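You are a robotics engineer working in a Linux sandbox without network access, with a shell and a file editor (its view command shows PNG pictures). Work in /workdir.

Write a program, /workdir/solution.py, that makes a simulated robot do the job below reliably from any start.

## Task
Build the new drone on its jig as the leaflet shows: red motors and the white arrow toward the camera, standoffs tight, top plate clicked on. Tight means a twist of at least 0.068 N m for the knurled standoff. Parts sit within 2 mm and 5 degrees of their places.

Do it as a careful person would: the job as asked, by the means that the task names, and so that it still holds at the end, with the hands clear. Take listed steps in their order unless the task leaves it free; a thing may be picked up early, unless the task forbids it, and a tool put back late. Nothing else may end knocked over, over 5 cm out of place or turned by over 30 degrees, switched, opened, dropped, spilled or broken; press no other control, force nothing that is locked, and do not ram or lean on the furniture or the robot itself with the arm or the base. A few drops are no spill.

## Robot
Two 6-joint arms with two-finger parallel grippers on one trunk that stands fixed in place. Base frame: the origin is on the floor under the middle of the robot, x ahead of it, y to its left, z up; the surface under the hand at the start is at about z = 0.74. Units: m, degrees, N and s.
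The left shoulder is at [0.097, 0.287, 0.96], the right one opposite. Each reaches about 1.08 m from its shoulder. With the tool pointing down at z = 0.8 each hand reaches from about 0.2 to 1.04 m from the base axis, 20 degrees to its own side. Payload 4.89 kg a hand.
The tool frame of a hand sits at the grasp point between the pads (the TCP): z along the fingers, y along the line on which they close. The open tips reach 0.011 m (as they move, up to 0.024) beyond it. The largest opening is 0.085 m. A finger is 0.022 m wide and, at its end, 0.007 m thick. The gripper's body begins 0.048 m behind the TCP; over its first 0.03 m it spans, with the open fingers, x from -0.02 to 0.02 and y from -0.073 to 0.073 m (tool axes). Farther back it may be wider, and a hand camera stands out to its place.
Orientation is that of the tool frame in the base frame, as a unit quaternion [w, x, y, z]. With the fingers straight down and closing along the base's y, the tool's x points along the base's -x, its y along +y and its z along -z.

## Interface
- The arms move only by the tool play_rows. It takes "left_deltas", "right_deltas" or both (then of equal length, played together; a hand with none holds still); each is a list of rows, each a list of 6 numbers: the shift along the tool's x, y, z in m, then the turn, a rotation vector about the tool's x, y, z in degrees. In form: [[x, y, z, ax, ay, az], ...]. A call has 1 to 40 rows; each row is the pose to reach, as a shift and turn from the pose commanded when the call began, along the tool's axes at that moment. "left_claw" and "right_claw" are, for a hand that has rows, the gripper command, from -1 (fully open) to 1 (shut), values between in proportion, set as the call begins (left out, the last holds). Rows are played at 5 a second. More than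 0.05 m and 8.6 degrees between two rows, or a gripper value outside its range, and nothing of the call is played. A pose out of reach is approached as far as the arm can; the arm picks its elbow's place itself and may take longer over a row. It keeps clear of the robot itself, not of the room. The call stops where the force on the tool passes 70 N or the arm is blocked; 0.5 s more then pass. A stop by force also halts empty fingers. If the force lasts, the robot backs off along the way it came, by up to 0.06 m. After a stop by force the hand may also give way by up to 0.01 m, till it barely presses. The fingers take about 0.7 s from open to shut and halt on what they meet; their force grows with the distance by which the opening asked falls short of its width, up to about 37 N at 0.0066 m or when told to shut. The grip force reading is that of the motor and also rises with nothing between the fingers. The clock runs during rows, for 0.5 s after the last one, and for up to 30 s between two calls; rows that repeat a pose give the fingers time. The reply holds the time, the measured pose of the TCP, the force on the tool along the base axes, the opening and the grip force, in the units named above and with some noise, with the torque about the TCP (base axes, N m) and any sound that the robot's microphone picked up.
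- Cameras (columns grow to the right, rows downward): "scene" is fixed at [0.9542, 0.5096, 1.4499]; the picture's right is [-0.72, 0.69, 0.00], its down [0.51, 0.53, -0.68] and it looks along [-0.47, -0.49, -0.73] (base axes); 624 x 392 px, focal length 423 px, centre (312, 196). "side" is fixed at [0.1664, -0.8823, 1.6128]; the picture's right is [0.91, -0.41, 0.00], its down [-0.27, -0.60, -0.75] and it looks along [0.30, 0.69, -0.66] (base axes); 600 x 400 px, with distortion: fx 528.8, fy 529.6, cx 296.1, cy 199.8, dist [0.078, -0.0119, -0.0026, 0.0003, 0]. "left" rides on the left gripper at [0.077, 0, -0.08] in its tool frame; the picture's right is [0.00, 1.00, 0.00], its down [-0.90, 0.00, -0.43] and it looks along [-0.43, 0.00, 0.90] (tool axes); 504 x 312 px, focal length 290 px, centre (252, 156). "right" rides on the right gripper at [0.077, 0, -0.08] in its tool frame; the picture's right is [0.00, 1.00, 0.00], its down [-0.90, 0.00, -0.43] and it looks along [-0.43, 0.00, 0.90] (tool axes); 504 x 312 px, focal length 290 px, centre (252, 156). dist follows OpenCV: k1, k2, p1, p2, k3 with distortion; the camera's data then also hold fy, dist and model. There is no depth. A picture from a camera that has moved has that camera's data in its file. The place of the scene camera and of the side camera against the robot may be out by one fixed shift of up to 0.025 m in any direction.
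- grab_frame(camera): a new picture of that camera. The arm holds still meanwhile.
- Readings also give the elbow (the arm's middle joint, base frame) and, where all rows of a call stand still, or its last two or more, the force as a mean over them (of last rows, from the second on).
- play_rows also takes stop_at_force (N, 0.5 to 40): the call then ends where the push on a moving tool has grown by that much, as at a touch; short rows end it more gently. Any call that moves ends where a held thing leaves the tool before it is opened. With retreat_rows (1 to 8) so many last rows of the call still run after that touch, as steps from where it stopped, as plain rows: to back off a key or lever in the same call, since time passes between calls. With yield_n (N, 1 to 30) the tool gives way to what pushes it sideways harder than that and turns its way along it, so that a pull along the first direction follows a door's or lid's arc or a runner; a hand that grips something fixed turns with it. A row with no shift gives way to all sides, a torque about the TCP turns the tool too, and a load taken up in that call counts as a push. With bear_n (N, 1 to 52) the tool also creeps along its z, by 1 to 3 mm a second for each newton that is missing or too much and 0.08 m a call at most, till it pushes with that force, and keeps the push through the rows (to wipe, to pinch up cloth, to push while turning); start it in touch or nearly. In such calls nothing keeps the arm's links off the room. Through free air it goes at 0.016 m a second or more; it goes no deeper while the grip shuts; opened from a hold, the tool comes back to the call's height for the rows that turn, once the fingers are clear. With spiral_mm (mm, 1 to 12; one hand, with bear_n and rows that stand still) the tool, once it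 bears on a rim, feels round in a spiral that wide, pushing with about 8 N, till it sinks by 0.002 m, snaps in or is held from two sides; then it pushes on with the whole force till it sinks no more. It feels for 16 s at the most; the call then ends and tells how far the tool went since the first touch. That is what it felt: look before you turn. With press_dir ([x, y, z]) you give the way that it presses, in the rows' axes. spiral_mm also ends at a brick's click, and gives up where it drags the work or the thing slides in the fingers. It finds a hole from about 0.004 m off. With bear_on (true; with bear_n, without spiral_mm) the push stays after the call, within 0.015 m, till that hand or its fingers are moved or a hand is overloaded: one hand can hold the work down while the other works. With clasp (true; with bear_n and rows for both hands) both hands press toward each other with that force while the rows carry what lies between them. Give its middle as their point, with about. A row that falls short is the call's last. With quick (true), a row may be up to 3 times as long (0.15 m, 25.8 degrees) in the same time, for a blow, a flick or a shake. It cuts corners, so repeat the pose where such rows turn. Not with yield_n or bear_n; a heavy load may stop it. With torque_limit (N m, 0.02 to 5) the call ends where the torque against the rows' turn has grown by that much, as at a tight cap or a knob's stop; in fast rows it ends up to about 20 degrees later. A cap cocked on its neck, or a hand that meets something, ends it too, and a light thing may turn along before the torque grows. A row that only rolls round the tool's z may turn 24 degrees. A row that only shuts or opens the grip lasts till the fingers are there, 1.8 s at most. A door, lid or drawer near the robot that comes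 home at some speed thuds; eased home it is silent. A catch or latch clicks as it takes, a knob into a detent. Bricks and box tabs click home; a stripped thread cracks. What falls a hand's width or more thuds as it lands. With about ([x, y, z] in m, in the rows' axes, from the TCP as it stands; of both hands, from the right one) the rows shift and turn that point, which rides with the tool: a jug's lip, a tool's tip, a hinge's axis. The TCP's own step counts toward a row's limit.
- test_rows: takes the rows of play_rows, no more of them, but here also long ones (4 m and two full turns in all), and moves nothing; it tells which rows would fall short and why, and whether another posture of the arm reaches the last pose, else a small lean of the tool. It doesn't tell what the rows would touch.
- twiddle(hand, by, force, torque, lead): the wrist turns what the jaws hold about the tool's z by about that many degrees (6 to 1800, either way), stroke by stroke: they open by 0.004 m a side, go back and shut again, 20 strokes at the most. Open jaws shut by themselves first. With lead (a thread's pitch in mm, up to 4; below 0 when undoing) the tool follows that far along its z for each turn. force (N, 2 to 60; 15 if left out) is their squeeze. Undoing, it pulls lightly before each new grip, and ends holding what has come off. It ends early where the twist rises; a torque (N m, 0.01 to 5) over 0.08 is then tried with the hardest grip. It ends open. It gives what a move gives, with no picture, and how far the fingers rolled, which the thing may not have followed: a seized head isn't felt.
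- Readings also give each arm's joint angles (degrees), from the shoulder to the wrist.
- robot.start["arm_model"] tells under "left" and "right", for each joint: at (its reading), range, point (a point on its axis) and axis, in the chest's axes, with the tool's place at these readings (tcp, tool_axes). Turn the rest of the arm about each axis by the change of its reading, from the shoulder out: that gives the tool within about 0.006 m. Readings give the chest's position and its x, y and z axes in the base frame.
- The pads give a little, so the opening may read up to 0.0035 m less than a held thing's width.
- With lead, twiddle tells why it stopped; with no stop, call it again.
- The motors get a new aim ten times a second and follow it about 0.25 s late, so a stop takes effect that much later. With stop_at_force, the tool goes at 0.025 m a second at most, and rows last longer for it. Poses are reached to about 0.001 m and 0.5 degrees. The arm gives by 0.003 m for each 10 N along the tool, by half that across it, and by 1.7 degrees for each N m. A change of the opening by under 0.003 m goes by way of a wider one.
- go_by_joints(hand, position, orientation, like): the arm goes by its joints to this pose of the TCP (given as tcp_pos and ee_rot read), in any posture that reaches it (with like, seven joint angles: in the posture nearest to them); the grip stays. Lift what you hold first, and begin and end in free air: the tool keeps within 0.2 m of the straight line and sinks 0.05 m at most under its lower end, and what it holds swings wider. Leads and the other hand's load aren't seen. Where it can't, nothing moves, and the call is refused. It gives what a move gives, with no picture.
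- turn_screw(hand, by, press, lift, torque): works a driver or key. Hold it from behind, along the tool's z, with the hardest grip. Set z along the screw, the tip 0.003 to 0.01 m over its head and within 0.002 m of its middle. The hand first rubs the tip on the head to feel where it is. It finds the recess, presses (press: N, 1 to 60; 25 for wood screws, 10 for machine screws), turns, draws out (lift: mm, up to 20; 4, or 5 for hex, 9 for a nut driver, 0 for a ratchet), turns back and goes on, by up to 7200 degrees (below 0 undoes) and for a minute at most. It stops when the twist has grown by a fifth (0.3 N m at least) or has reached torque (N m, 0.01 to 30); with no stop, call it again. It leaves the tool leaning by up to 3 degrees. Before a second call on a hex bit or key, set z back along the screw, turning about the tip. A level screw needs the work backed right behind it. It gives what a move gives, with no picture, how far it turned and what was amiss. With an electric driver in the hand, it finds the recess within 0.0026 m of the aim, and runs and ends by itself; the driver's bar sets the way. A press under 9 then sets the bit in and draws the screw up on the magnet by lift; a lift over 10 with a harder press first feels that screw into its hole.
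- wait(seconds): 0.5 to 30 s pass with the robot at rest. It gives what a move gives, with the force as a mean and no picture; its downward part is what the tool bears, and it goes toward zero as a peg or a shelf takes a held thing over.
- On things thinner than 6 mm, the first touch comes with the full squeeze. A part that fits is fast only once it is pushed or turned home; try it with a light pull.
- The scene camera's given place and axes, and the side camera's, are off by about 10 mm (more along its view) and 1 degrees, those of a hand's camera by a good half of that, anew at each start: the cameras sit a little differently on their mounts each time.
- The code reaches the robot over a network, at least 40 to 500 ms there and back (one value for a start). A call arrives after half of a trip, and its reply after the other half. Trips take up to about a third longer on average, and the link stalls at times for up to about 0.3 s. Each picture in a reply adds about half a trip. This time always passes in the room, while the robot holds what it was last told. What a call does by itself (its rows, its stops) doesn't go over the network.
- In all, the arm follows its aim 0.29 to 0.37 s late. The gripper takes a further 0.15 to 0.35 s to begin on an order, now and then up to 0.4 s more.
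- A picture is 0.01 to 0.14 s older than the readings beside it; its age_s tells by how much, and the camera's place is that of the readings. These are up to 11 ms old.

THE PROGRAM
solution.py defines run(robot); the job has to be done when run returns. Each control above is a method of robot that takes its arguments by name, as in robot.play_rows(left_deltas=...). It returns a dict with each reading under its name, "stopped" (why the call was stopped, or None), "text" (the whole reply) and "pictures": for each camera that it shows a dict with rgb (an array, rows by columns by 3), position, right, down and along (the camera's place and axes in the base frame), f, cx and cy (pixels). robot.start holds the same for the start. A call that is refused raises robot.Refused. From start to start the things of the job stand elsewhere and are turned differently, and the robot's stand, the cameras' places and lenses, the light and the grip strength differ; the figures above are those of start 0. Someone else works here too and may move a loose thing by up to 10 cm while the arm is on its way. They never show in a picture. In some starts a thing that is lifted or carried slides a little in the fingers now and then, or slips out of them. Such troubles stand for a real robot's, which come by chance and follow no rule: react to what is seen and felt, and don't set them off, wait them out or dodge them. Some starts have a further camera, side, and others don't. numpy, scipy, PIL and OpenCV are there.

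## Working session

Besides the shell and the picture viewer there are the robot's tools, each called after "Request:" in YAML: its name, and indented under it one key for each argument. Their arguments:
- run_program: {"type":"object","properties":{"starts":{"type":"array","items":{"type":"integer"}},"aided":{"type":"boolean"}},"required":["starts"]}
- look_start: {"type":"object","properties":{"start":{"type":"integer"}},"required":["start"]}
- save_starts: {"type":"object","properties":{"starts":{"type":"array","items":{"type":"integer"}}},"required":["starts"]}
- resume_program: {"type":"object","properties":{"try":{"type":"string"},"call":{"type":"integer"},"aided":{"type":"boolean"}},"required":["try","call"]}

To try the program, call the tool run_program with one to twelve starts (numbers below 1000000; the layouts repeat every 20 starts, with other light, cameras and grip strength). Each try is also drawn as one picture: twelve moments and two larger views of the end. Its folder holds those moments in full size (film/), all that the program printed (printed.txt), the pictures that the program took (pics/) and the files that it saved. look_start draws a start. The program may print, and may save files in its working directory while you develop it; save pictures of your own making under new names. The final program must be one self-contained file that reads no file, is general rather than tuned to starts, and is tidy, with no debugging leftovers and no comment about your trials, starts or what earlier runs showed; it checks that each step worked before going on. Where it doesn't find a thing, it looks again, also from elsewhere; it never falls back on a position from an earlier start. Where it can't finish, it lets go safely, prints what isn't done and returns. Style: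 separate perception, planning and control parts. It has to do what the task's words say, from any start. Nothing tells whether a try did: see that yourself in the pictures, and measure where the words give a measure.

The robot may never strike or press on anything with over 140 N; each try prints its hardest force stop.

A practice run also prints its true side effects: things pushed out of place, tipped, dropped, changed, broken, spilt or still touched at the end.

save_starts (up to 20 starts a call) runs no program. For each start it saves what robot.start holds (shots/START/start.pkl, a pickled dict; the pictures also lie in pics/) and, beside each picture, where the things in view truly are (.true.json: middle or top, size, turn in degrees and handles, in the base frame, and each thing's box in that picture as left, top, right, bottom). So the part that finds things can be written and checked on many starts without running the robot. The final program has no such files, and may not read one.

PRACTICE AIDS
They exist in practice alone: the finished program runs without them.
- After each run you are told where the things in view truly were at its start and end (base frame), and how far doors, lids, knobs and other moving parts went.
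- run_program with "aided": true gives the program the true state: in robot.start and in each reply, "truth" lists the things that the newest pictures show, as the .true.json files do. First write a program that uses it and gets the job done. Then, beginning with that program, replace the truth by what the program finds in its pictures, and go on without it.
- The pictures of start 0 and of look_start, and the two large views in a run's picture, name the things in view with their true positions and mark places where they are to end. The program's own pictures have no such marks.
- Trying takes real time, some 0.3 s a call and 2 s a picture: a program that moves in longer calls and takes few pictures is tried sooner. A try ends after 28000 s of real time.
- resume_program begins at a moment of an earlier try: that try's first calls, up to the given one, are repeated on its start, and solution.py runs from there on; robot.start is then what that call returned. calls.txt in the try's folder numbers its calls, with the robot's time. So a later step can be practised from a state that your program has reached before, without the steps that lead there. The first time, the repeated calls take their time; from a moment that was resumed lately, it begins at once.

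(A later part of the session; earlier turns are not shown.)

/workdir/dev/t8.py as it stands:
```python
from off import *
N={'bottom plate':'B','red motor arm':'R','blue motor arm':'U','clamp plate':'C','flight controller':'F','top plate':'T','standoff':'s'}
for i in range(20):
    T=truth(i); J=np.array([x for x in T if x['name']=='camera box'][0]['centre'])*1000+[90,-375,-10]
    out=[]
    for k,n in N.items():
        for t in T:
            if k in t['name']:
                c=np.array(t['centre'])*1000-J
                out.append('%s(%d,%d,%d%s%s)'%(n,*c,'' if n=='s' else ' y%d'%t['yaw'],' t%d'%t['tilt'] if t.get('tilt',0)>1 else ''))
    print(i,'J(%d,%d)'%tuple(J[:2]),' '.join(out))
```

```bash
cd /workdir; cat src/d_control.py src/e_job.py dev/build.py dev/x_harness.py dev/x_lib.py dev/x_pre.py dev/lg.sh
```

```text
# ======================================================================================
# Control
# ======================================================================================
class Trouble(Exception):
    """A step did not go as planned."""


class Link:
    """The robot's calls, and the newest readings."""

    def __init__(self, robot):
        self.robot, self.readings = robot, robot.start

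    def call(self, name, **arguments):
        try:
            reply = getattr(self.robot, name)(**arguments)
        except self.robot.Refused as refusal:
            raise Trouble(f"{name} was refused: {refusal}")
        if "time" in reply:
            self.readings = reply
        return reply


class Hand:
    """One arm with its gripper and camera."""

    def __init__(self, link, side):
        self.link, self.side = link, side
        self.arm = Kinematics(link.readings["arm_model"][side], link.readings, self.pose)
        self.mount = Mount()
        self.load = None

    def reading(self, name):
        return np.array(self.link.readings[f"{self.side}_{name}"], float)

    @property
    def pose(self):
        pose = frame(self.reading("tcp_pos") * 1000)
        pose[:3, :3] = Rotation.from_quat(np.roll(self.reading("ee_rot"), -1)).as_matrix()
        return pose

    @property
    def width(self):
        return float(self.reading("width")) * 1000

    def play(self, poses, opening=None, **options):
        """Leads the tool through the poses. Returns the reply of the last call made."""
        if opening is not None:
            options[f"{self.side}_claw"] = claw_command(opening)
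        start = self.pose
        while True:
            steps = [inverse(start) @ pose for pose in poses[:40]]
            turns = [turn_of(step) for step in steps]
            count = next((k for k, turn in enumerate(turns) if np.linalg.norm(turn) > 165), len(steps))
            rows = [[*(step[:3, 3] / 1000), *turn] for step, turn in zip(steps[:count], turns)]
            reply = self.link.call("play_rows", **{f"{self.side}_deltas": np.round(rows, 6).tolist()}, **options)
            start, poses = poses[count - 1], poses[count:]
            if reply["stopped"] or not poses:
                return reply

    def travel(self, waypoints, opening=None, settle=0, step=45):
        """Goes through free air along straight lines, turning the way that the wrist's range allows."""
        poses = self.arm.path([self.pose] + list(waypoints), step)
        reply = self.play(poses + poses[-1:] * settle, opening)
        if reply["stopped"] or gap(self.pose, poses[-1])[0] > 14:
            raise Trouble(f"the {self.side} hand stopped on its way: {reply['stopped'] or 'out of reach'}")

    def settle(self, goal, point=(0, 0, 0), within=0.5, tries=6):
        """Corrects the tool's pose by its readings till a point that rides with it is at its goal. Returns the miss."""
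        for attempt in range(tries + 1):
            miss = apply(goal, point) - apply(self.pose, point)
            turn = turn_of(goal @ inverse(self.pose))
            if attempt == tries or (np.linalg.norm(miss * (1, 1, 0.6)) < within + 0.08 * attempt and np.linalg.norm(turn) < 0.7):
                return miss
            pose = turned_about(self.pose, apply(self.pose, point), turn * (np.linalg.norm(turn) > 0.55))
            self.play([shifted(pose, miss * (1.0 if np.linalg.norm(miss) > 1.5 else 0.65))])

    def feel(self, shift, force=3.0, step=1.0, **options):
        """Moves slowly by a shift (base axes) till it meets something. Returns whether it did."""
        count = max(1, int(np.ceil(np.linalg.norm(shift) / step)))
        poses = [shifted(self.pose, np.multiply(shift, k / count)) for k in range(1, count + 1)]
        return bool(self.play(poses, stop_at_force=force, **options)["stopped"])

    def hold(self, opening=None, rows=2, **options):
        return self.play([self.pose] * rows, opening, **options)

    def view(self):
        picture = self.link.call("grab_frame", camera=self.side)["pictures"][self.side]
        return View(picture, self.pose, self.mount, self.width)


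def claw_command(opening):
    return float(np.clip(1 - opening / 42.5, -1, 1))


# ======================================================================================
# The job
# ======================================================================================
PARKS = {"left": frame((400, 520, 1050)) @ DOWN, "right": frame((400, -520, 1050)) @ DOWN}
# Views as (x, y, z) from the jig, distance, yaw and slant.
ROUND_THE_JIG = [((0, 0, 15), 240, yaw, slant) for yaw, slant in ((-70, 40), (0, 0), (0, 50), (80, 40), (160, 20))]
SWEEPS = {"right": [((x, -215, 0), 310, 0, 15) for x in (-200, -70, 60)] + [((170, -200, 0), 330, 0, 25), ((230, -130, 40), 380, 0, 50),
          ((230, 0, 40), 380, 0, 50), ((150, 20, 0), 330, 0, 25), ((-70, 20, 0), 310, 0, 15), ((-200, 20, 0), 310, 0, 15)],
          "left": [((x, 260, 0), 310, 0, 15) for x in (-200, -70, 60)] + [((170, 260, 0), 330, 0, 25), ((230, 330, 40), 380, 0, 50),
          ((230, 200, 40), 380, 0, 50)]}


class Job:
    def __init__(self, robot):
        self.link = Link(robot)
        self.hands = {side: Hand(self.link, side) for side in ("right", "left")}
        self.scene = None

    def use(self, side):
        """The hand of this side, with the other one out of its way."""
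        for hand in self.hands.values():
            if hand.side != side and gap(hand.pose, PARKS[hand.side])[0] > 20:
                hand.travel([raised(hand.pose, max(0, 1000 - hand.pose[2, 3])), PARKS[hand.side]])
        return self.hands[side]

    def locate_jig(self):
        hand = self.use("right")
        for x, y in ((600, -50), (620, 60), (600, -150), (520, 0), (700, -50), (500, -150)):
            hand.travel([looking_at((x, y, TABLE), 440, 0, 15)], settle=2)
            jig = find_jig(hand.view())
            if jig is not None:
                return jig
        raise Trouble("the jig was not found")

    def survey(self):
        jig, views = self.locate_jig(), {}
        for side, mirror in (("right", 1), ("left", -1)):
            hand, views[side] = self.use(side), []
            for place, distance, yaw, slant in SWEEPS[side] + ROUND_THE_JIG:
                pose = looking_at(apply(jig, place), distance, yaw * mirror, slant)
                if hand.arm.solve(pose, 5) is not None:
                    hand.travel([pose], settle=2)
                    views[side].append(hand.view())
        everything = views["right"] + views["left"]
        jig = calibrate(jig, [view for view in everything if len(visible_edges(JIG, jig, view)[0]) > 200])
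        for own in views.values():
            balance_colours(jig, own)
        self.scene = Scene(jig, everything)
        self.scene.add_found(KINDS, everything)

    def go(self, hand, goal, *but, opening=None):
        """Takes the hand, with what it holds, to a pose by a free way."""
        width = hand.width if opening is None else max(opening, hand.width)
        route = plan_route(hand.arm, hand.pose, goal, width, hand.load, self.scene.things(*but), self.scene.table, apply(self.scene.jig, (-80, 0, 0)))
        hand.travel(route, opening, settle=1)
import sys,glob
def source(): return ''.join(open(f).read() for f in sorted(glob.glob('/workdir/src/*.py')))
if __name__=='__main__':
    open('/workdir/solution.py','w').write(source()+''.join('\n\n'+open('/workdir/dev/'+f).read() for f in sys.argv[1:]))
import pickle, json, time, os, glob, traceback
np.set_printoptions(suppress=True, linewidth=200)
def ps(T): return str(np.round(T[:3,3],2))+str(np.round(Rotation.from_matrix(T[:3,:3]).as_euler('ZYX',degrees=True),2))
LOG=open('log.txt','w')
def log(*a): print(*a,file=LOG,flush=True)
class Logged:
    def __init__(s,robot,n=0): s.robot,s.start,s.Refused,s.n,s.views=robot,robot.start,robot.Refused,n,[]
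    def __getattr__(s,name):
        def f(**a):
            try: r=getattr(s.robot,name)(**a)
            except s.Refused as e: log('REFUSED',name,e); raise
            s.n+=1
            side=a.get('hand') or a.get('camera') or ('left' if 'left_deltas' in a else 'right')
            if name=='grab_frame' or 'time' not in r: log('  #%d'%s.n,name,side); return r
            o={k.replace(side+'_',''):(round(v,2) if isinstance(v,float) else v) for k,v in a.items() if 'deltas' not in k and k!='hand'}
            first=r['text'].split('time:')[0].strip().replace('\n',' | ')
            extra=[l for l in r['text'].split('\n') if 'sound' in l.lower() or 'heard' in l.lower()]
            log('  #%d %.0fs'%(s.n,r['time']),side[0],name if name!='play_rows' else 'rows%d'%len(a[side+'_deltas']),o or '',np.round(np.array(r[side+'_tcp_pos'])*1000,1),'F',r[side+'_ft_force'],'w%.1f'%(r[side+'_width']*1000),'g%.0f'%r[side+'_gripper_force'],(r['stopped'] or '').replace('the force on the tool changed by as much as was asked; the commanded pose now lies on the row\'s line, as far along as the tool got','TOUCH').replace(' hand)',')'),first[:400],*extra)
            return r
        return f
class _P(pickle.Pickler):
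    def persistent_id(s,o):
        if isinstance(o,Logged): return 'ROBOT'
        return _G.get(id(o)) if isinstance(o,(type,Shape)) else None
class _U(pickle.Unpickler):
    def persistent_load(s,n): return globals()[n]
_G={id(v):k for k,v in list(globals().items()) if isinstance(v,Shape) or (isinstance(v,type) and v.__module__==Shape.__module__)}
View.__getstate__=lambda s:{k:v for k,v in s.__dict__.items() if k not in('slopes','edge_maps','fingers')}|{'w':s.fingers.blocks[0].pose[1,3]}
def _set(s,d):
    s.__dict__.update(d); s.fingers=finger_shape(round(-2*(d['w']+3.75)))
    smooth=cv2.GaussianBlur(s.rgb.astype(np.float32),(0,0),0.6); s.slopes=[cv2.Scharr(smooth,cv2.CV_32F,*o)/32 for o in((1,0),(0,1))]
View.__setstate__=_set
def dump(o,fn):
    with open(fn,'wb') as f: _P(f).dump(o)
def load(fn):
    with open(fn,'rb') as f: return _U(f).load()
def checkpoint(job,tag):
    r=job.link.readings; job.link.readings={k:v for k,v in r.items() if k!='pictures'}
    dump(job,'ck_%d_%.1f.pkl'%(ROBOT.n,r['time'])); job.link.readings=r; log('CHECKPOINT',ROBOT.n,tag)
def begin(robot):
    """None for a fresh start, else the saved job."""
    global ROBOT
    ROBOT=Logged(robot)
    if robot.start['time']<1: return None
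    start=os.getcwd().split('_start')[-1]
    def miss(f):
        r=load(f).link.readings
        return max(np.abs(np.subtract(r[k],robot.start[k])).max() for k in('left_tcp_pos','right_tcp_pos'))
    fs=[f for f in glob.glob(f'/workdir/runs/*_start{start}/ck_*.pkl') if abs(float(f[:-4].split('_')[-1])/robot.start['time']-1)<0.15]
    c=sorted((miss(f)>0.0006,round(abs(float(f[:-4].split('_')[-1])-robot.start['time'])/5),-os.path.getmtime(f),f) for f in fs)
    f=c[0][-1]; log('match',miss(f),robot.start['time'])
    job=load(f); ROBOT.n=int(f.split('_')[-2]); job.link.readings=robot.start; log('RESUMED',f); return job
_view=Hand.view
def _saved_view(s,*a,**k):
    v=_view(s,*a,**k); os.makedirs('v',exist_ok=True); dump(v,'v/%03d.pkl'%ROBOT.n); return v
Hand.view=_saved_view
def look(job,hand,thing,tool):
    hover=raised(tool,50); V=[]
    for off in ((-15,-50,0),(-15,50,0),(0,0,0)):
        job.go(hand,hover@frame(off),opening=85); V.append(hand.view())
    others=job.scene.things(thing)
    p=refine(thing.shape,thing.pose,V,(8,5,3,2,2,2),others)
    log('look',thing.shape.name,ps(thing.pose),'->',ps(p),[round(agreement(thing.shape,p,[v],others)[0],2) for v in V])
    thing.pose=p
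def pick(job,hand,thing,grip,touch=False,flat=True):
    look(job,hand,thing,thing.pose@grip.pose)
    if flat: thing.pose=frame((*thing.pose[:2,3],support_height(thing.pose[:3,3],job.scene.fixed[:4],job.scene.table)),yaw_of(thing.pose))
    tool=thing.pose@grip.pose
    log('room',room(tool,grip.width+10,job.scene.things(thing)))
    hand.travel([raised(tool,45)],opening=grip.width+10)
    hand.travel([tool@frame((0,0,-10))],step=10)
    hand.settle(tool@frame((0,0,-10)))
    if touch:
        hand.feel(tool[:3,2]*6,4,2); hand.hold(grip.width+4)
        t=hand.feel(tool[:3,2]*9,2); log('touch',t,'tips at',apply(hand.pose,(0,0,tip_reach(hand.width)))[2]-job.scene.table)
    else:
        hand.feel(tool[:3,2]*10,4,2); hand.settle(tool,within=0.6)
    hand.hold(0)
    held=inverse(hand.pose)@thing.pose; log('held',ps(held),'nominal',ps(inverse(grip.pose)))
    job.scene.loose.remove(thing); hand.load=Thing(thing.shape,held); hand.first=held
    hand.travel([raised(hand.pose,40)],step=10,settle=1)
    inhand(job,hand)
def inhand(job,hand):
    v=hand.view(); L=hand.load
    free=fit_pose(L.shape,hand.first,[v.in_hand()],(6,4,3,2,2,2),firmness=(3,3,3,3,3,3))
    p=fit_pose(L.shape,hand.first,[v.in_hand()],(6,4,3,2,2,2),firmness=(3,1,0.03,.05,.05,2 if L.shape is not STANDOFF else .01))
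    log('inhand',ps(p),'%.2f'%agreement(L.shape,p,[v.in_hand()])[0],'free',ps(free),'%.2f'%agreement(L.shape,free,[v.in_hand()])[0]); L.pose=p
    if hand.width<3: raise Trouble('lost')
    return v
def check(job,hand,thing,target):
    hand.load=None; job.scene.built.append(thing)
    look(job,hand,thing,frame(thing.middle+UP*10,yaw_of(hand.pose)+180)@DOWN)
    log('PLACED',thing.shape.name,ps(inverse(target)@thing.pose))
def rel(hand,target,p=(0,0,0)): return ps(inverse(target)@hand.pose@hand.load.pose@frame(p))
def ckp(job,tag): job.link.call('wait',seconds=0.5); checkpoint(job,tag)
def run(robot):
    job=begin(robot)
    job=Job(ROBOT); t=time.time(); job.survey(); log('real',time.time()-t)
    log('jig',ps(job.scene.jig),[t.shape.name for t in job.scene.fixed])
    for t in job.scene.loose: log(t.shape.name,ps(t.pose),'%.2f'%t.score)
    log('MISSING',[s.name for s in KINDS if job.scene.missing(s)>0])
    ROBOT.wait(seconds=0.5); job.link.call('wait',seconds=0.5)
    checkpoint(job,'survey')
#!/bin/bash
grep -v 'grab_frame' /workdir/runs/$1*/log.txt | grep -v "claw': -1.0}" | cut -c1-${2:-220}
```

```bash
cd /workdir; cat dev/x_1.py dev/x_2.py dev/x_3.py dev/x_4.py dev/off.py; python3 dev/t8.py
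```

```text
def look(job,hand,thing,tool):
    """hover views"""
    hover=raised(tool,50); V=[]
    for off in ((-15,-50,0),(-15,50,0),(0,0,0)):
        job.go(hand,hover@frame(off),opening=85); V.append(hand.view())
    others=job.scene.things(thing)
    p=refine(thing.shape,thing.pose,V,(8,5,3,2,2,2),others)
    log('look',thing.shape.name,ps(thing.pose),'->',ps(p),[round(agreement(thing.shape,p,[v],others)[0],2) for v in V])
    thing.pose=p
def pick(job,hand,thing,grip,touch=False):
    look(job,hand,thing,thing.pose@grip.pose)
    tool=thing.pose@grip.pose
    log('room',room(tool,grip.width+12,job.scene.things(thing)))
    hand.travel([raised(tool,45)],opening=grip.width+12)
    hand.travel([tool@frame((0,0,-10))],step=10)
    log('settle',hand.settle(tool@frame((0,0,-10))))
    if touch:
        t=hand.feel(tool[:3,2]*14,3); log('touch',t,'tips at',apply(hand.pose,(0,0,tip_reach(hand.width)))[2]-job.scene.table)
        hand.play([raised(hand.aim,2)])
    else: log('feel',hand.feel(tool[:3,2]*10,4,2))
    log('settle',hand.settle(tool,within=0.5))
    hand.fingers(0)
    held=inverse(hand.pose)@thing.pose; log('held',ps(held),'nominal',ps(inverse(grip.pose)))
    job.scene.loose.remove(thing); hand.load=Thing(thing.shape,held)
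    for k in (4,4,8,8,16):
        hand.travel([raised(hand.aim,k)],step=10,settle=1); inhand(job,hand)
def inhand(job,hand):
    v=hand.view(); L=hand.load
    free=fit_pose(L.shape,L.pose,[v.in_hand()],(6,4,3,2,2,2),firmness=(3,3,3,3,3,3))
    p=fit_pose(L.shape,L.pose,[v.in_hand()],(6,4,3,2,2,2),firmness=(3,1,0.1,2,2,2))
    log('inhand',ps(p),'%.2f'%agreement(L.shape,p,[v.in_hand()])[0],'free',ps(free)); L.pose=p
    return v
def check(job,hand,thing,target):
    hand.load=None; job.scene.built.append(thing)
    look(job,hand,thing,frame(thing.middle+UP*10,yaw_of(hand.aim)+180)@DOWN)
    log('PLACED',thing.shape.name,ps(inverse(target)@thing.pose))
def put_bottom(job):
    sc=job.scene; thing=[t for t in sc.loose if t.shape is BOTTOM][0]; hand=job.use('left'); grip=GRIPS[BOTTOM][0]
    pick(job,hand,thing,grip)
    target=sc.jig@frame((0,0,SEAT))
    job.go(hand,raised(target,25)@inverse(hand.load.pose)); inhand(job,hand)
    tool=target@inverse(hand.load.pose)
    hand.travel([raised(tool,9)],step=5); log('settle',hand.settle(raised(tool,9),hand.load.pose[:3,3]))
    log('feel',hand.feel(-UP*7,4)); log('settle',hand.settle(raised(tool,2),hand.load.pose[:3,3]))
    log('feel',hand.feel(-UP*5,3)); thing.pose=hand.pose@hand.load.pose; log('down',ps(inverse(target)@thing.pose))
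    hand.fingers(grip.width+10); hand.travel([raised(hand.aim,40)],step=10)
    check(job,hand,thing,target)
def put_arm(job,shape,yaw,side):
    sc=job.scene; hand=job.use(side); grip=ARM_GRIPS[0]
    thing=sorted([t for t in sc.loose if t.shape is shape],key=lambda t:t.middle[1])[0 if side=='right' else -1]
    pick(job,hand,thing,grip,touch=True)
    plate=sc.built[0]; target=plate.pose@frame((0,0,PLATE),yaw)
    job.go(hand,raised(target,30)@inverse(hand.load.pose)); inhand(job,hand)
    tool=target@inverse(hand.load.pose); hole=apply(hand.load.pose,(30,0,0))
    hand.travel([raised(tool,18)],step=5); log('settle',hand.settle(raised(tool,18),hole)); inhand(job,hand)
    t=hand.feel(-UP*21,3); log('feel',t,ps(inverse(target)@hand.pose@hand.load.pose@frame((30,0,0))))
    v=inhand(job,hand)
    if (inverse(target)@hand.pose@hand.load.pose)[2,3]>2:
        hand.play([hand.aim]*2,bear_n=8,spiral_mm=3); hand.aim=hand.pose
        log('spiral',ps(inverse(target)@hand.pose@hand.load.pose@frame((30,0,0)))); inhand(job,hand)
    thing.pose=hand.pose@hand.load.pose
    hand.fingers(grip.width+10); hand.travel([raised(hand.aim,40)],step=10)
    check(job,hand,thing,target)
def run(robot):
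    job=begin(robot)
    V=[load(f) for f in sorted(glob.glob('/workdir/runs/010_start%s/v/*.pkl'%os.getcwd().split('_start')[-1]))][1:]
    for k,v in enumerate(V): v.mount=job.hands['right' if k<14 else 'left'].mount
    job.scene=Scene(job.scene.jig,V); job.scene.add_found(KINDS,V)
    for h in job.hands.values(): h.load=None
    try:
        put_bottom(job); job.link.call('wait',seconds=0.5); checkpoint(job,'bottom')
        for a in ((RED_ARM,135,'left'),(RED_ARM,-135,'right'),(BLUE_ARM,45,'left'),(BLUE_ARM,-45,'right')):
            put_arm(job,*a); job.link.call('wait',seconds=0.5); checkpoint(job,'arm')
    except Exception: log(traceback.format_exc())
def put_arm(job,shape,yaw,side):
    sc=job.scene; hand=job.use(side)
    thing=sorted([t for t in sc.loose if t.shape is shape],key=lambda t:t.middle[1])[0 if side=='right' else -1]
    grip=Grip((MOTOR-5,0,8),0,27.3)
    if room(thing.pose@grip.pose,40,sc.things(thing))<3: grip=Grip((MOTOR,0,8),180,27.3)
    pick(job,hand,thing,grip)
    target=sc.built[0].pose@frame((0,0,3.3),yaw)
    job.go(hand,raised(target,30)@inverse(hand.load.pose)); inhand(job,hand)
    tool=target@inverse(hand.load.pose); hole=apply(hand.load.pose,(30,0,0))
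    hand.travel([raised(tool,18)],step=5); log('settle',hand.settle(raised(tool,18),hole)); inhand(job,hand)
    for k in range(3):
        t=hand.feel(-UP*7,2); log('feel',t,rel(hand,target,(30,0,0))); inhand(job,hand)
        if t: break
    thing.pose=hand.pose@hand.load.pose
    hand.hold(grip.width+10); hand.travel([raised(hand.pose,40)],step=10)
    check(job,hand,thing,target)
def put_clamp(job):
    sc=job.scene; hand=job.use('right'); thing=[t for t in sc.loose if t.shape is CLAMP_PLATE][0]
    grip=max(GRIPS[CLAMP_PLATE],key=lambda g:room(thing.pose@g.pose,66,sc.things(thing))+np.cos(np.radians(yaw_of(thing.pose@g.pose)-180)))
    grip=Grip((0,0,5),yaw_of(grip.pose)+45+180,31.1)
    pick(job,hand,thing,grip,flat=False)
    target=sc.built[0].pose@frame((0,0,7.3))
    job.go(hand,raised(target,30)@inverse(hand.load.pose)); inhand(job,hand)
    tool=target@inverse(hand.load.pose); hole=apply(hand.load.pose,(0,0,0))
    hand.travel([raised(tool,14)],step=5); log('settle',hand.settle(raised(tool,14),hole)); inhand(job,hand)
    t=hand.feel(-UP*17,3); log('feel',t,rel(hand,target)); inhand(job,hand)
    if (inverse(target)@hand.pose@hand.load.pose)[2,3]>7:
        hand.hold(bear_n=8,spiral_mm=3); log('spiral',rel(hand,target)); inhand(job,hand)
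    thing.pose=hand.pose@hand.load.pose
    hand.hold(grip.width+4); hand.travel([raised(hand.pose,40)],step=10)
    check(job,hand,thing,target)
def run(robot):
    job=begin(robot)
    try:
        for a in ((BLUE_ARM,45,'left'),(BLUE_ARM,-45,'right')):
            put_arm(job,*a); ckp(job,'arm')
        put_clamp(job); ckp(job,'clamp')
    except Exception: log(traceback.format_exc())
def put_standoff(job,k,corner,lead):
    sc=job.scene; thing=sorted([t for t in sc.loose if t.shape is STANDOFF],key=lambda t:t.middle[1])[0]
    hand=job.use('right' if thing.middle[1]<sc.jig[1,3]+130 else 'left')
    grip=Grip((0,0,13.5),180-yaw_of(thing.pose)+180,9.9)
    grip=Grip((0,0,13.5),-yaw_of(thing.pose),9.9)
    pick(job,hand,thing,grip)
    target=sc.built[-1-k].pose@frame((corner[0]*STUD,corner[1]*STUD,2))
    target=frame(target[:3,3],yaw_of(hand.pose@hand.load.pose))
    job.go(hand,raised(target,30)@inverse(hand.load.pose)); inhand(job,hand)
    tool=target@inverse(hand.load.pose); hole=apply(hand.load.pose,(0,0,0))
    hand.travel([raised(tool,13)],step=5); log('settle',hand.settle(raised(tool,13),hole)); inhand(job,hand)
    t=hand.feel(-UP*13,3); log('feel',t,rel(hand,target)); inhand(job,hand)
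    if k%2==0:
        hand.hold(bear_n=4); log('bear',rel(hand,target)); inhand(job,hand)
    for n in range(6):
        r=job.link.call('twiddle',hand=hand.side,by=720 if n==0 and k==0 else 1800,force=15,torque=0.1,lead=lead); log(r['text'][:r['text'].find('time:')],'...',r['text'][r['text'].find('chest axes'):][80:]); log('twiddled',rel(hand,target),hand.reading('moment'))
        hand.view()
        if r['stopped']: break
    thing.pose=target
    hand.travel([raised(hand.pose,40)],step=10)
    hand.load=None; sc.built.append(thing); look(job,hand,thing,frame(thing.middle+UP*10,yaw_of(hand.pose)+180)@DOWN)
def run(robot):
    job=begin(robot)
    try:
        put_standoff(job,0,(1,-1),0.7); ckp(job,'s')
    except Exception: log(traceback.format_exc())
def tw(job,hand,**k):
    r=job.link.call('twiddle',hand=hand.side,**k); log('   ',r['text'][r['text'].find('chest axes'):].split(']]')[1].replace('\n',' | '),[k for k in r if 'left_' not in k and 'right_' not in k]); return r
def put_standoff(job,corner,off,test):
    sc=job.scene; thing=sorted([t for t in sc.loose if t.shape is STANDOFF],key=lambda t:t.middle[1])[0]
    hand=job.use('left')
    grip=Grip((0,0,13.5),-yaw_of(thing.pose),9.9)
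    pick(job,hand,thing,grip)
    target=[t for t in sc.built if t.shape is CLAMP_PLATE][0].pose@frame((corner[0]*STUD,corner[1]*STUD,2))
    target=frame(target[:3,3],yaw_of(hand.pose@hand.load.pose))
    job.go(hand,raised(target,30)@inverse(hand.load.pose)); inhand(job,hand)
    hand.load.pose=frame((0,0,hand.first[2,3]))@screw((0,0,0),turn_of(hand.first))
    tool=shifted(target@inverse(hand.load.pose),off); hole=apply(hand.load.pose,(0,0,0))
    hand.travel([raised(tool,13)],step=5); log('settle',hand.settle(raised(tool,13),hole))
    t=hand.feel(-UP*13,3); log('feel',t,rel(hand,target)); hand.view()
    r=hand.hold(bear_n=5,spiral_mm=4); log('spiral',rel(hand,target),r['text'][r['text'].find('chest axes'):].split(']]')[1].replace('\n',' | ')); hand.view()
    for n in range(3):
        r=tw(job,hand,by=1800,force=15,torque=0.1,lead=0.5); log('twiddled',rel(hand,target))
        if r['stopped']: break
    hand.view()
    if test==1:
        tw(job,hand,by=90,force=37,torque=0.1,lead=0.5); hand.view()
    if test==2:
        hand.hold(0); hand.hold(rows=8); log('M',hand.reading('moment'),yaw_of(hand.pose))
        for k in range(5):
            p=hand.pose@frame(yaw=1.15); hand.play([p]*8); log('M',hand.reading('moment'),yaw_of(hand.pose))
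            if abs(hand.reading('moment')[2])>0.1: break
        hand.hold(18)
    thing.pose=target
    hand.travel([raised(hand.pose,40)],step=10)
    hand.load=None; sc.built.append(thing); look(job,hand,thing,frame(thing.middle+UP*10,yaw_of(hand.pose)+180)@DOWN)
def put(job,shape,grip,z,hover,force):
    sc=job.scene; hand=job.use('right'); thing=[t for t in sc.loose if t.shape is shape][0]
    pick(job,hand,thing,grip)
    target=[t for t in sc.built if t.shape is CLAMP_PLATE][0].pose@frame((0,0,z))
    job.go(hand,raised(target,30)@inverse(hand.load.pose)); inhand(job,hand)
    tool=target@inverse(hand.load.pose); hole=apply(hand.load.pose,(0,0,0))
    hand.travel([raised(tool,hover)],step=5); log('settle',hand.settle(raised(tool,hover),hole)); inhand(job,hand)
    t=hand.feel(-UP*(hover+3),3); log('feel',t,rel(hand,target)); inhand(job,hand)
    for f in force:
        r=hand.hold(bear_n=f,rows=5); log('bear',f,rel(hand,target),r['text'][r['text'].find('chest axes'):].split(']]')[1].replace('\n',' | ')); inhand(job,hand)
    if shape is TOP:
        hand.feel(UP*6,5); log('pull',rel(hand,target)); hand.hold(rows=5)
    thing.pose=hand.pose@hand.load.pose
    hand.hold(grip.width+8); hand.travel([raised(hand.pose,40)],step=10)
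    check(job,hand,thing,target)
def run(robot):
    job=begin(robot)
    try:
        put_standoff(job,(-1,1),(0,0,0),2); ckp(job,'s')
        put_standoff(job,(1,1),(1.3,0,0),1); ckp(job,'s')
        put_standoff(job,(-1,-1),(0,-2.5,0),0); ckp(job,'s')
        put(job,CONTROLLER,GRIPS[CONTROLLER][0],4.3,12,[5]); ckp(job,'fc')
        put(job,TOP,GRIPS[TOP][0],19,12,[8,16,24,32,40]); ckp(job,'top')
    except Exception: log(traceback.format_exc())
import sys,glob,pickle,json,time
sys.path.insert(0,'/workdir/dev')
import build
exec(build.source())
from u import grid
np.set_printoptions(suppress=True,linewidth=200)
def ps(T): return str(np.round(T[:3,3],2))+str(np.round(Rotation.from_matrix(T[:3,:3]).as_euler('ZYX',degrees=True),2))
def truth(i): return json.load(open(f'/workdir/shots/{i%20}/pics/000_scene.true.json'))['things']
def survey(i):
    f=sorted(glob.glob(f'/workdir/runs/*_start{i}/survey.pkl'))
    if not f: return None
    _,J,out=pickle.load(open(f[-1],'rb')); m={'left':Mount(),'right':Mount()}; V=[]
    for side,tag,rgb,tool,T,w in out:
        v=View(dict(rgb=rgb,f=289.5,cx=252.,cy=156.),tool,m[side],w); v.tag,v.side=tag,side; V.append(v)
    return frame(J),m,V
def overlay(items,v,s=3,pad=12,crop=True):
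    im=cv2.resize((255*(v.rgb/255.)**0.8).astype('uint8'),None,fx=s,fy=s,interpolation=cv2.INTER_CUBIC); P=[]
    for shape,pose in items:
        i,w,px,n,t=visible_edges(shape,pose,v); P.append(px)
        for q in px: cv2.circle(im,tuple(np.round(((q+.5)*s-.5)*16).astype(int)),12,(255,0,255),-1,cv2.LINE_AA,4)
    if not crop: return im
    px=np.vstack(P)
    if not len(px): return im[:10,:10]
    a=(np.maximum(px.min(0)-pad,0)*s).astype(int); b=((px.max(0)+pad)*s).astype(int)
    return im[a[1]:b[1],a[0]:b[0]]
def calibrated(i):
    J,m,V=survey(i); k,mp=pickle.load(open('/workdir/dev/cal.pkl','rb'))[i]
    for s in m: m[s].pose=mp[s]
    for s in m: balance_colours(k,[v for v in V if v.side==s and v.tag=='cal'])
    return k,V
HAVE=[i for i in range(20) if glob.glob(f'/workdir/runs/*_start{i}/survey.pkl')]
def crop(v,p,r=45,s=2):
    c=v.project(np.array(p,float)); return cv2.resize(cv2.getRectSubPix(np.ascontiguousarray(v.rgb),(2*r,2*r),tuple(map(float,c))),None,fx=s,fy=s,interpolation=cv2.INTER_CUBIC)
import os
_cwd=os.getcwd(); os.chdir('/tmp'); exec(open('/workdir/dev/x_harness.py').read()); os.chdir(_cwd); ROBOT=None
def rundir(r,s=None): return glob.glob('/workdir/runs/%03d_start%s'%(r,'*' if s is None else s))[0]
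def ck(r,s,n=None):
    fs=sorted(glob.glob(rundir(r,s)+'/ck_%s_*.pkl'%('*' if n is None else n)),key=os.path.getmtime); return load(fs[-1])
def views(r,s,ns=None,job=None):
    """Saved views; with job, they get its calibrated mounts."""
    out=[]
    for f in sorted(glob.glob(rundir(r,s)+'/v/*.pkl'),key=lambda f:int(os.path.basename(f)[:-4])):
        n=int(os.path.basename(f)[:-4])
        if ns is None or n in ns:
            v=load(f); v.n=n; out.append(v)
            v.side=[l for l in open(rundir(r,s)+'/log.txt') if l.startswith('  #%d grab'%n)][0].split()[-1]
            if job: v.mount=job.hands[v.side].mount
    return out
0 J(646,0) B(-212,285,12 y-16) R(-22,-166,20 y101) R(37,153,20 y46) U(71,300,20 y-50) U(130,-182,20 y-106) C(-153,-23,12 y-142 t8) F(-169,-96,5 y7) T(-50,-296,11 y-24) s(-118,-166,12) s(-210,120,12) s(-96,235,15) s(-3,231,12)
1 J(546,-50) B(-210,201,12 y-3) R(152,-321,20 y87) R(98,206,20 y-87) U(-181,391,20 y-110) U(79,-228,20 y-112) C(-130,-279,14 y127 t14) F(138,-90,5 y-68) T(-93,-169,11 y156) s(70,321,12) s(-138,-48,12) s(-201,-48,12)
2 J(696,-50) B(-172,235,24 y-116 t10) R(-98,-306,20 y137) R(119,210,20 y-75) U(11,217,20 y-95) U(34,-228,20 y-105) C(-211,-222,7 y-89) F(-128,-52,5 y-80) T(-81,-150,11 y-132) s(-174,-100,12) s(-54,277,12) s(-89,129,12) s(-39,189,12)
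3 J(646,0) B(-149,255,23 y83 t6) R(48,-230,20 y169) R(88,228,20 y15) U(35,381,20 y-76) U(47,-287,20 y0) C(-33,41,15 y139) F(-190,-135,5 y162) T(-84,-175,11 y-74) s(-231,19,12) s(-135,-42,12) s(-45,130,12) s(100,-153,12)
4 J(596,0) B(-155,220,23 y-180 t18) R(105,-186,20 y-79) R(48,351,20 y143) U(-53,152,20 y-159) U(126,-30,20 y-85) C(-216,-55,7 y-123) F(-160,-184,5 y-154) T(-58,-193,11 y-82) s(-150,-111,12) s(142,58,12) s(-22,277,12) s(41,-268,12)
5 J(696,-150) B(-143,262,22 y104 t6) R(132,-171,20 y-98) R(78,363,20 y77) U(49,239,20 y-168) U(-169,-181,20 y-172) C(-6,-62,15 y-61) F(-227,-286,5 y43) T(-52,-257,11 y-174) s(29,-129,12) s(-63,-158,12) s(126,156,12) s(88,51,20)
6 J(696,-100) B(-4,145,17 y-176 t4) R(10,-321,20 y58) R(144,21,20 y57) U(110,298,20 y-84) U(137,-223,20 y-94) C(33,-52,15 y144) F(16,-131,5 y111) T(-92,-183,11 y-167) s(-162,-97,12) s(-134,-66,12) s(-113,-271,12) s(-133,-26,12)
7 J(646,0) B(-221,289,12 y13) R(-1,-233,20 y-102) R(208,267,20 y137) U(132,-39,20 y-74) U(106,-221,20 y88) C(-23,-119,13 y147 t9) F(-67,-261,5 y54) T(-205,-196,11 y108) s(48,69,20) s(-107,149,12) s(41,31,20) s(-14,215,12)
8 J(596,50) B(-137,269,22 y89 t5) R(91,-141,20 y-126) R(138,125,20 y88) U(-26,127,20 y1) U(173,-234,20 y-2) C(-201,-120,7 y-93) F(-136,86,5 y-156) T(-63,-248,11 y27) s(-48,3,20) s(-63,-34,20) s(74,220,12) s(-219,20,12)
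9 J(646,-100) B(-149,255,23 y58 t7) R(-112,-301,20 y111) R(111,291,20 y-97) U(141,153,20 y88) U(52,-165,20 y8) C(137,-292,7 y-143) F(-139,152,5 y4) T(-148,-105,11 y132) s(55,246,12) s(55,204,12) s(-117,-31,5 t90) s(150,36,12)
10 J(646,50) B(-61,217,24 y33 t10) R(27,-194,20 y-85) R(131,-19,20 y106) U(-222,137,20 y86) U(120,-213,20 y-105) C(-160,-245,19 y-90) F(-199,-273,5 y-170) T(-154,-129,11 y-13) s(-145,181,12) s(-214,-43,12) s(-86,-290,12) s(123,124,12)
11 J(696,0) B(-156,-36,18 y-86 t6) R(19,-178,20 y83) R(108,293,20 y-126) U(84,173,20 y29) U(139,-171,20 y79) C(-171,-152,7 y-165) F(-87,-273,5 y25) T(-64,-150,11 y178) s(-1,24,20) s(-162,-209,12) s(-150,299,12) s(138,30,12)
12 J(646,-50) B(-172,206,20 y-109 t18) R(-122,-119,20 y162) R(84,357,20 y162) U(15,147,20 y-151) U(63,-215,20 y52) C(-141,-231,19 y-29 t19) F(-171,-32,5 y-167) T(-35,-243,11 y174) s(11,296,12) s(-231,-234,12) s(37,-11,20) s(116,160,12)
13 J(696,-50) B(99,304,12 y95) R(-162,-158,20 y-155) R(133,54,20 y81) U(-209,215,20 y-78) U(126,-193,20 y89) C(-174,-62,7 y108) F(-37,-266,5 y35) T(42,-181,11 y-110) s(106,192,12) s(-25,204,12) s(-139,184,12) s(147,-112,12)
14 J(646,50) B(-146,265,22 y116 t8) R(11,-163,20 y82) R(85,330,20 y-172) U(48,194,20 y138) U(-167,-119,20 y-119) C(-70,-188,7 y-172) F(-58,-123,5 y35) T(105,-210,11 y12) s(137,23,12) s(-99,118,5 t90) s(-132,-11,12) s(132,-52,12)
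15 J(646,-50) B(-212,172,15 y-172 t6) R(30,-209,20 y-90) R(178,289,20 y173) U(62,176,20 y50) U(118,-215,20 y-65) C(-169,21,20 y-82 t25) F(-210,-106,5 y52) T(-46,-154,11 y177) s(-64,-38,20) s(-115,-120,12) s(140,-47,12) s(-166,-85,12)
16 J(646,50) B(-152,144,20 y171 t14) R(-48,-123,20 y2) R(116,213,20 y94) U(-231,-34,20 y-93) U(144,-149,20 y94) C(-153,-32,11 y143 t8) F(-105,-234,5 y-1) T(40,-233,11 y175) s(88,-35,20) s(-25,316,12) s(-41,187,12) s(122,-46,12)
17 J(546,0) B(-165,271,25 y64 t8) R(-198,-236,20 y68) R(-5,261,20 y69) U(159,335,20 y-122) U(151,-86,20 y-100) C(-208,-122,7 y75) F(-92,-137,5 y80) T(-7,-227,11 y-143) s(-4,-134,12) s(-213,73,12) s(-63,38,20) s(-102,149,12)
18 J(646,-100) B(-187,267,21 y175 t14) R(4,-145,20 y-145) R(122,117,20 y-84) U(18,249,20 y-111) U(115,-212,20 y-69) C(-137,-169,7 y-103) F(-216,208,5 y146) T(-53,-284,11 y-136) s(129,-34,12) s(-203,-121,12) s(-69,28,20) s(-208,-68,12)
19 J(546,0) B(-212,227,12 y-177) R(-26,-228,20 y-179) R(-77,149,20 y31) U(175,337,20 y-105) U(44,212,20 y108) C(-185,-129,18 y18) T(103,-143,12 y-146) s(-152,-56,12) s(-127,69,12) s(-228,32,12) s(-117,-287,12)
```

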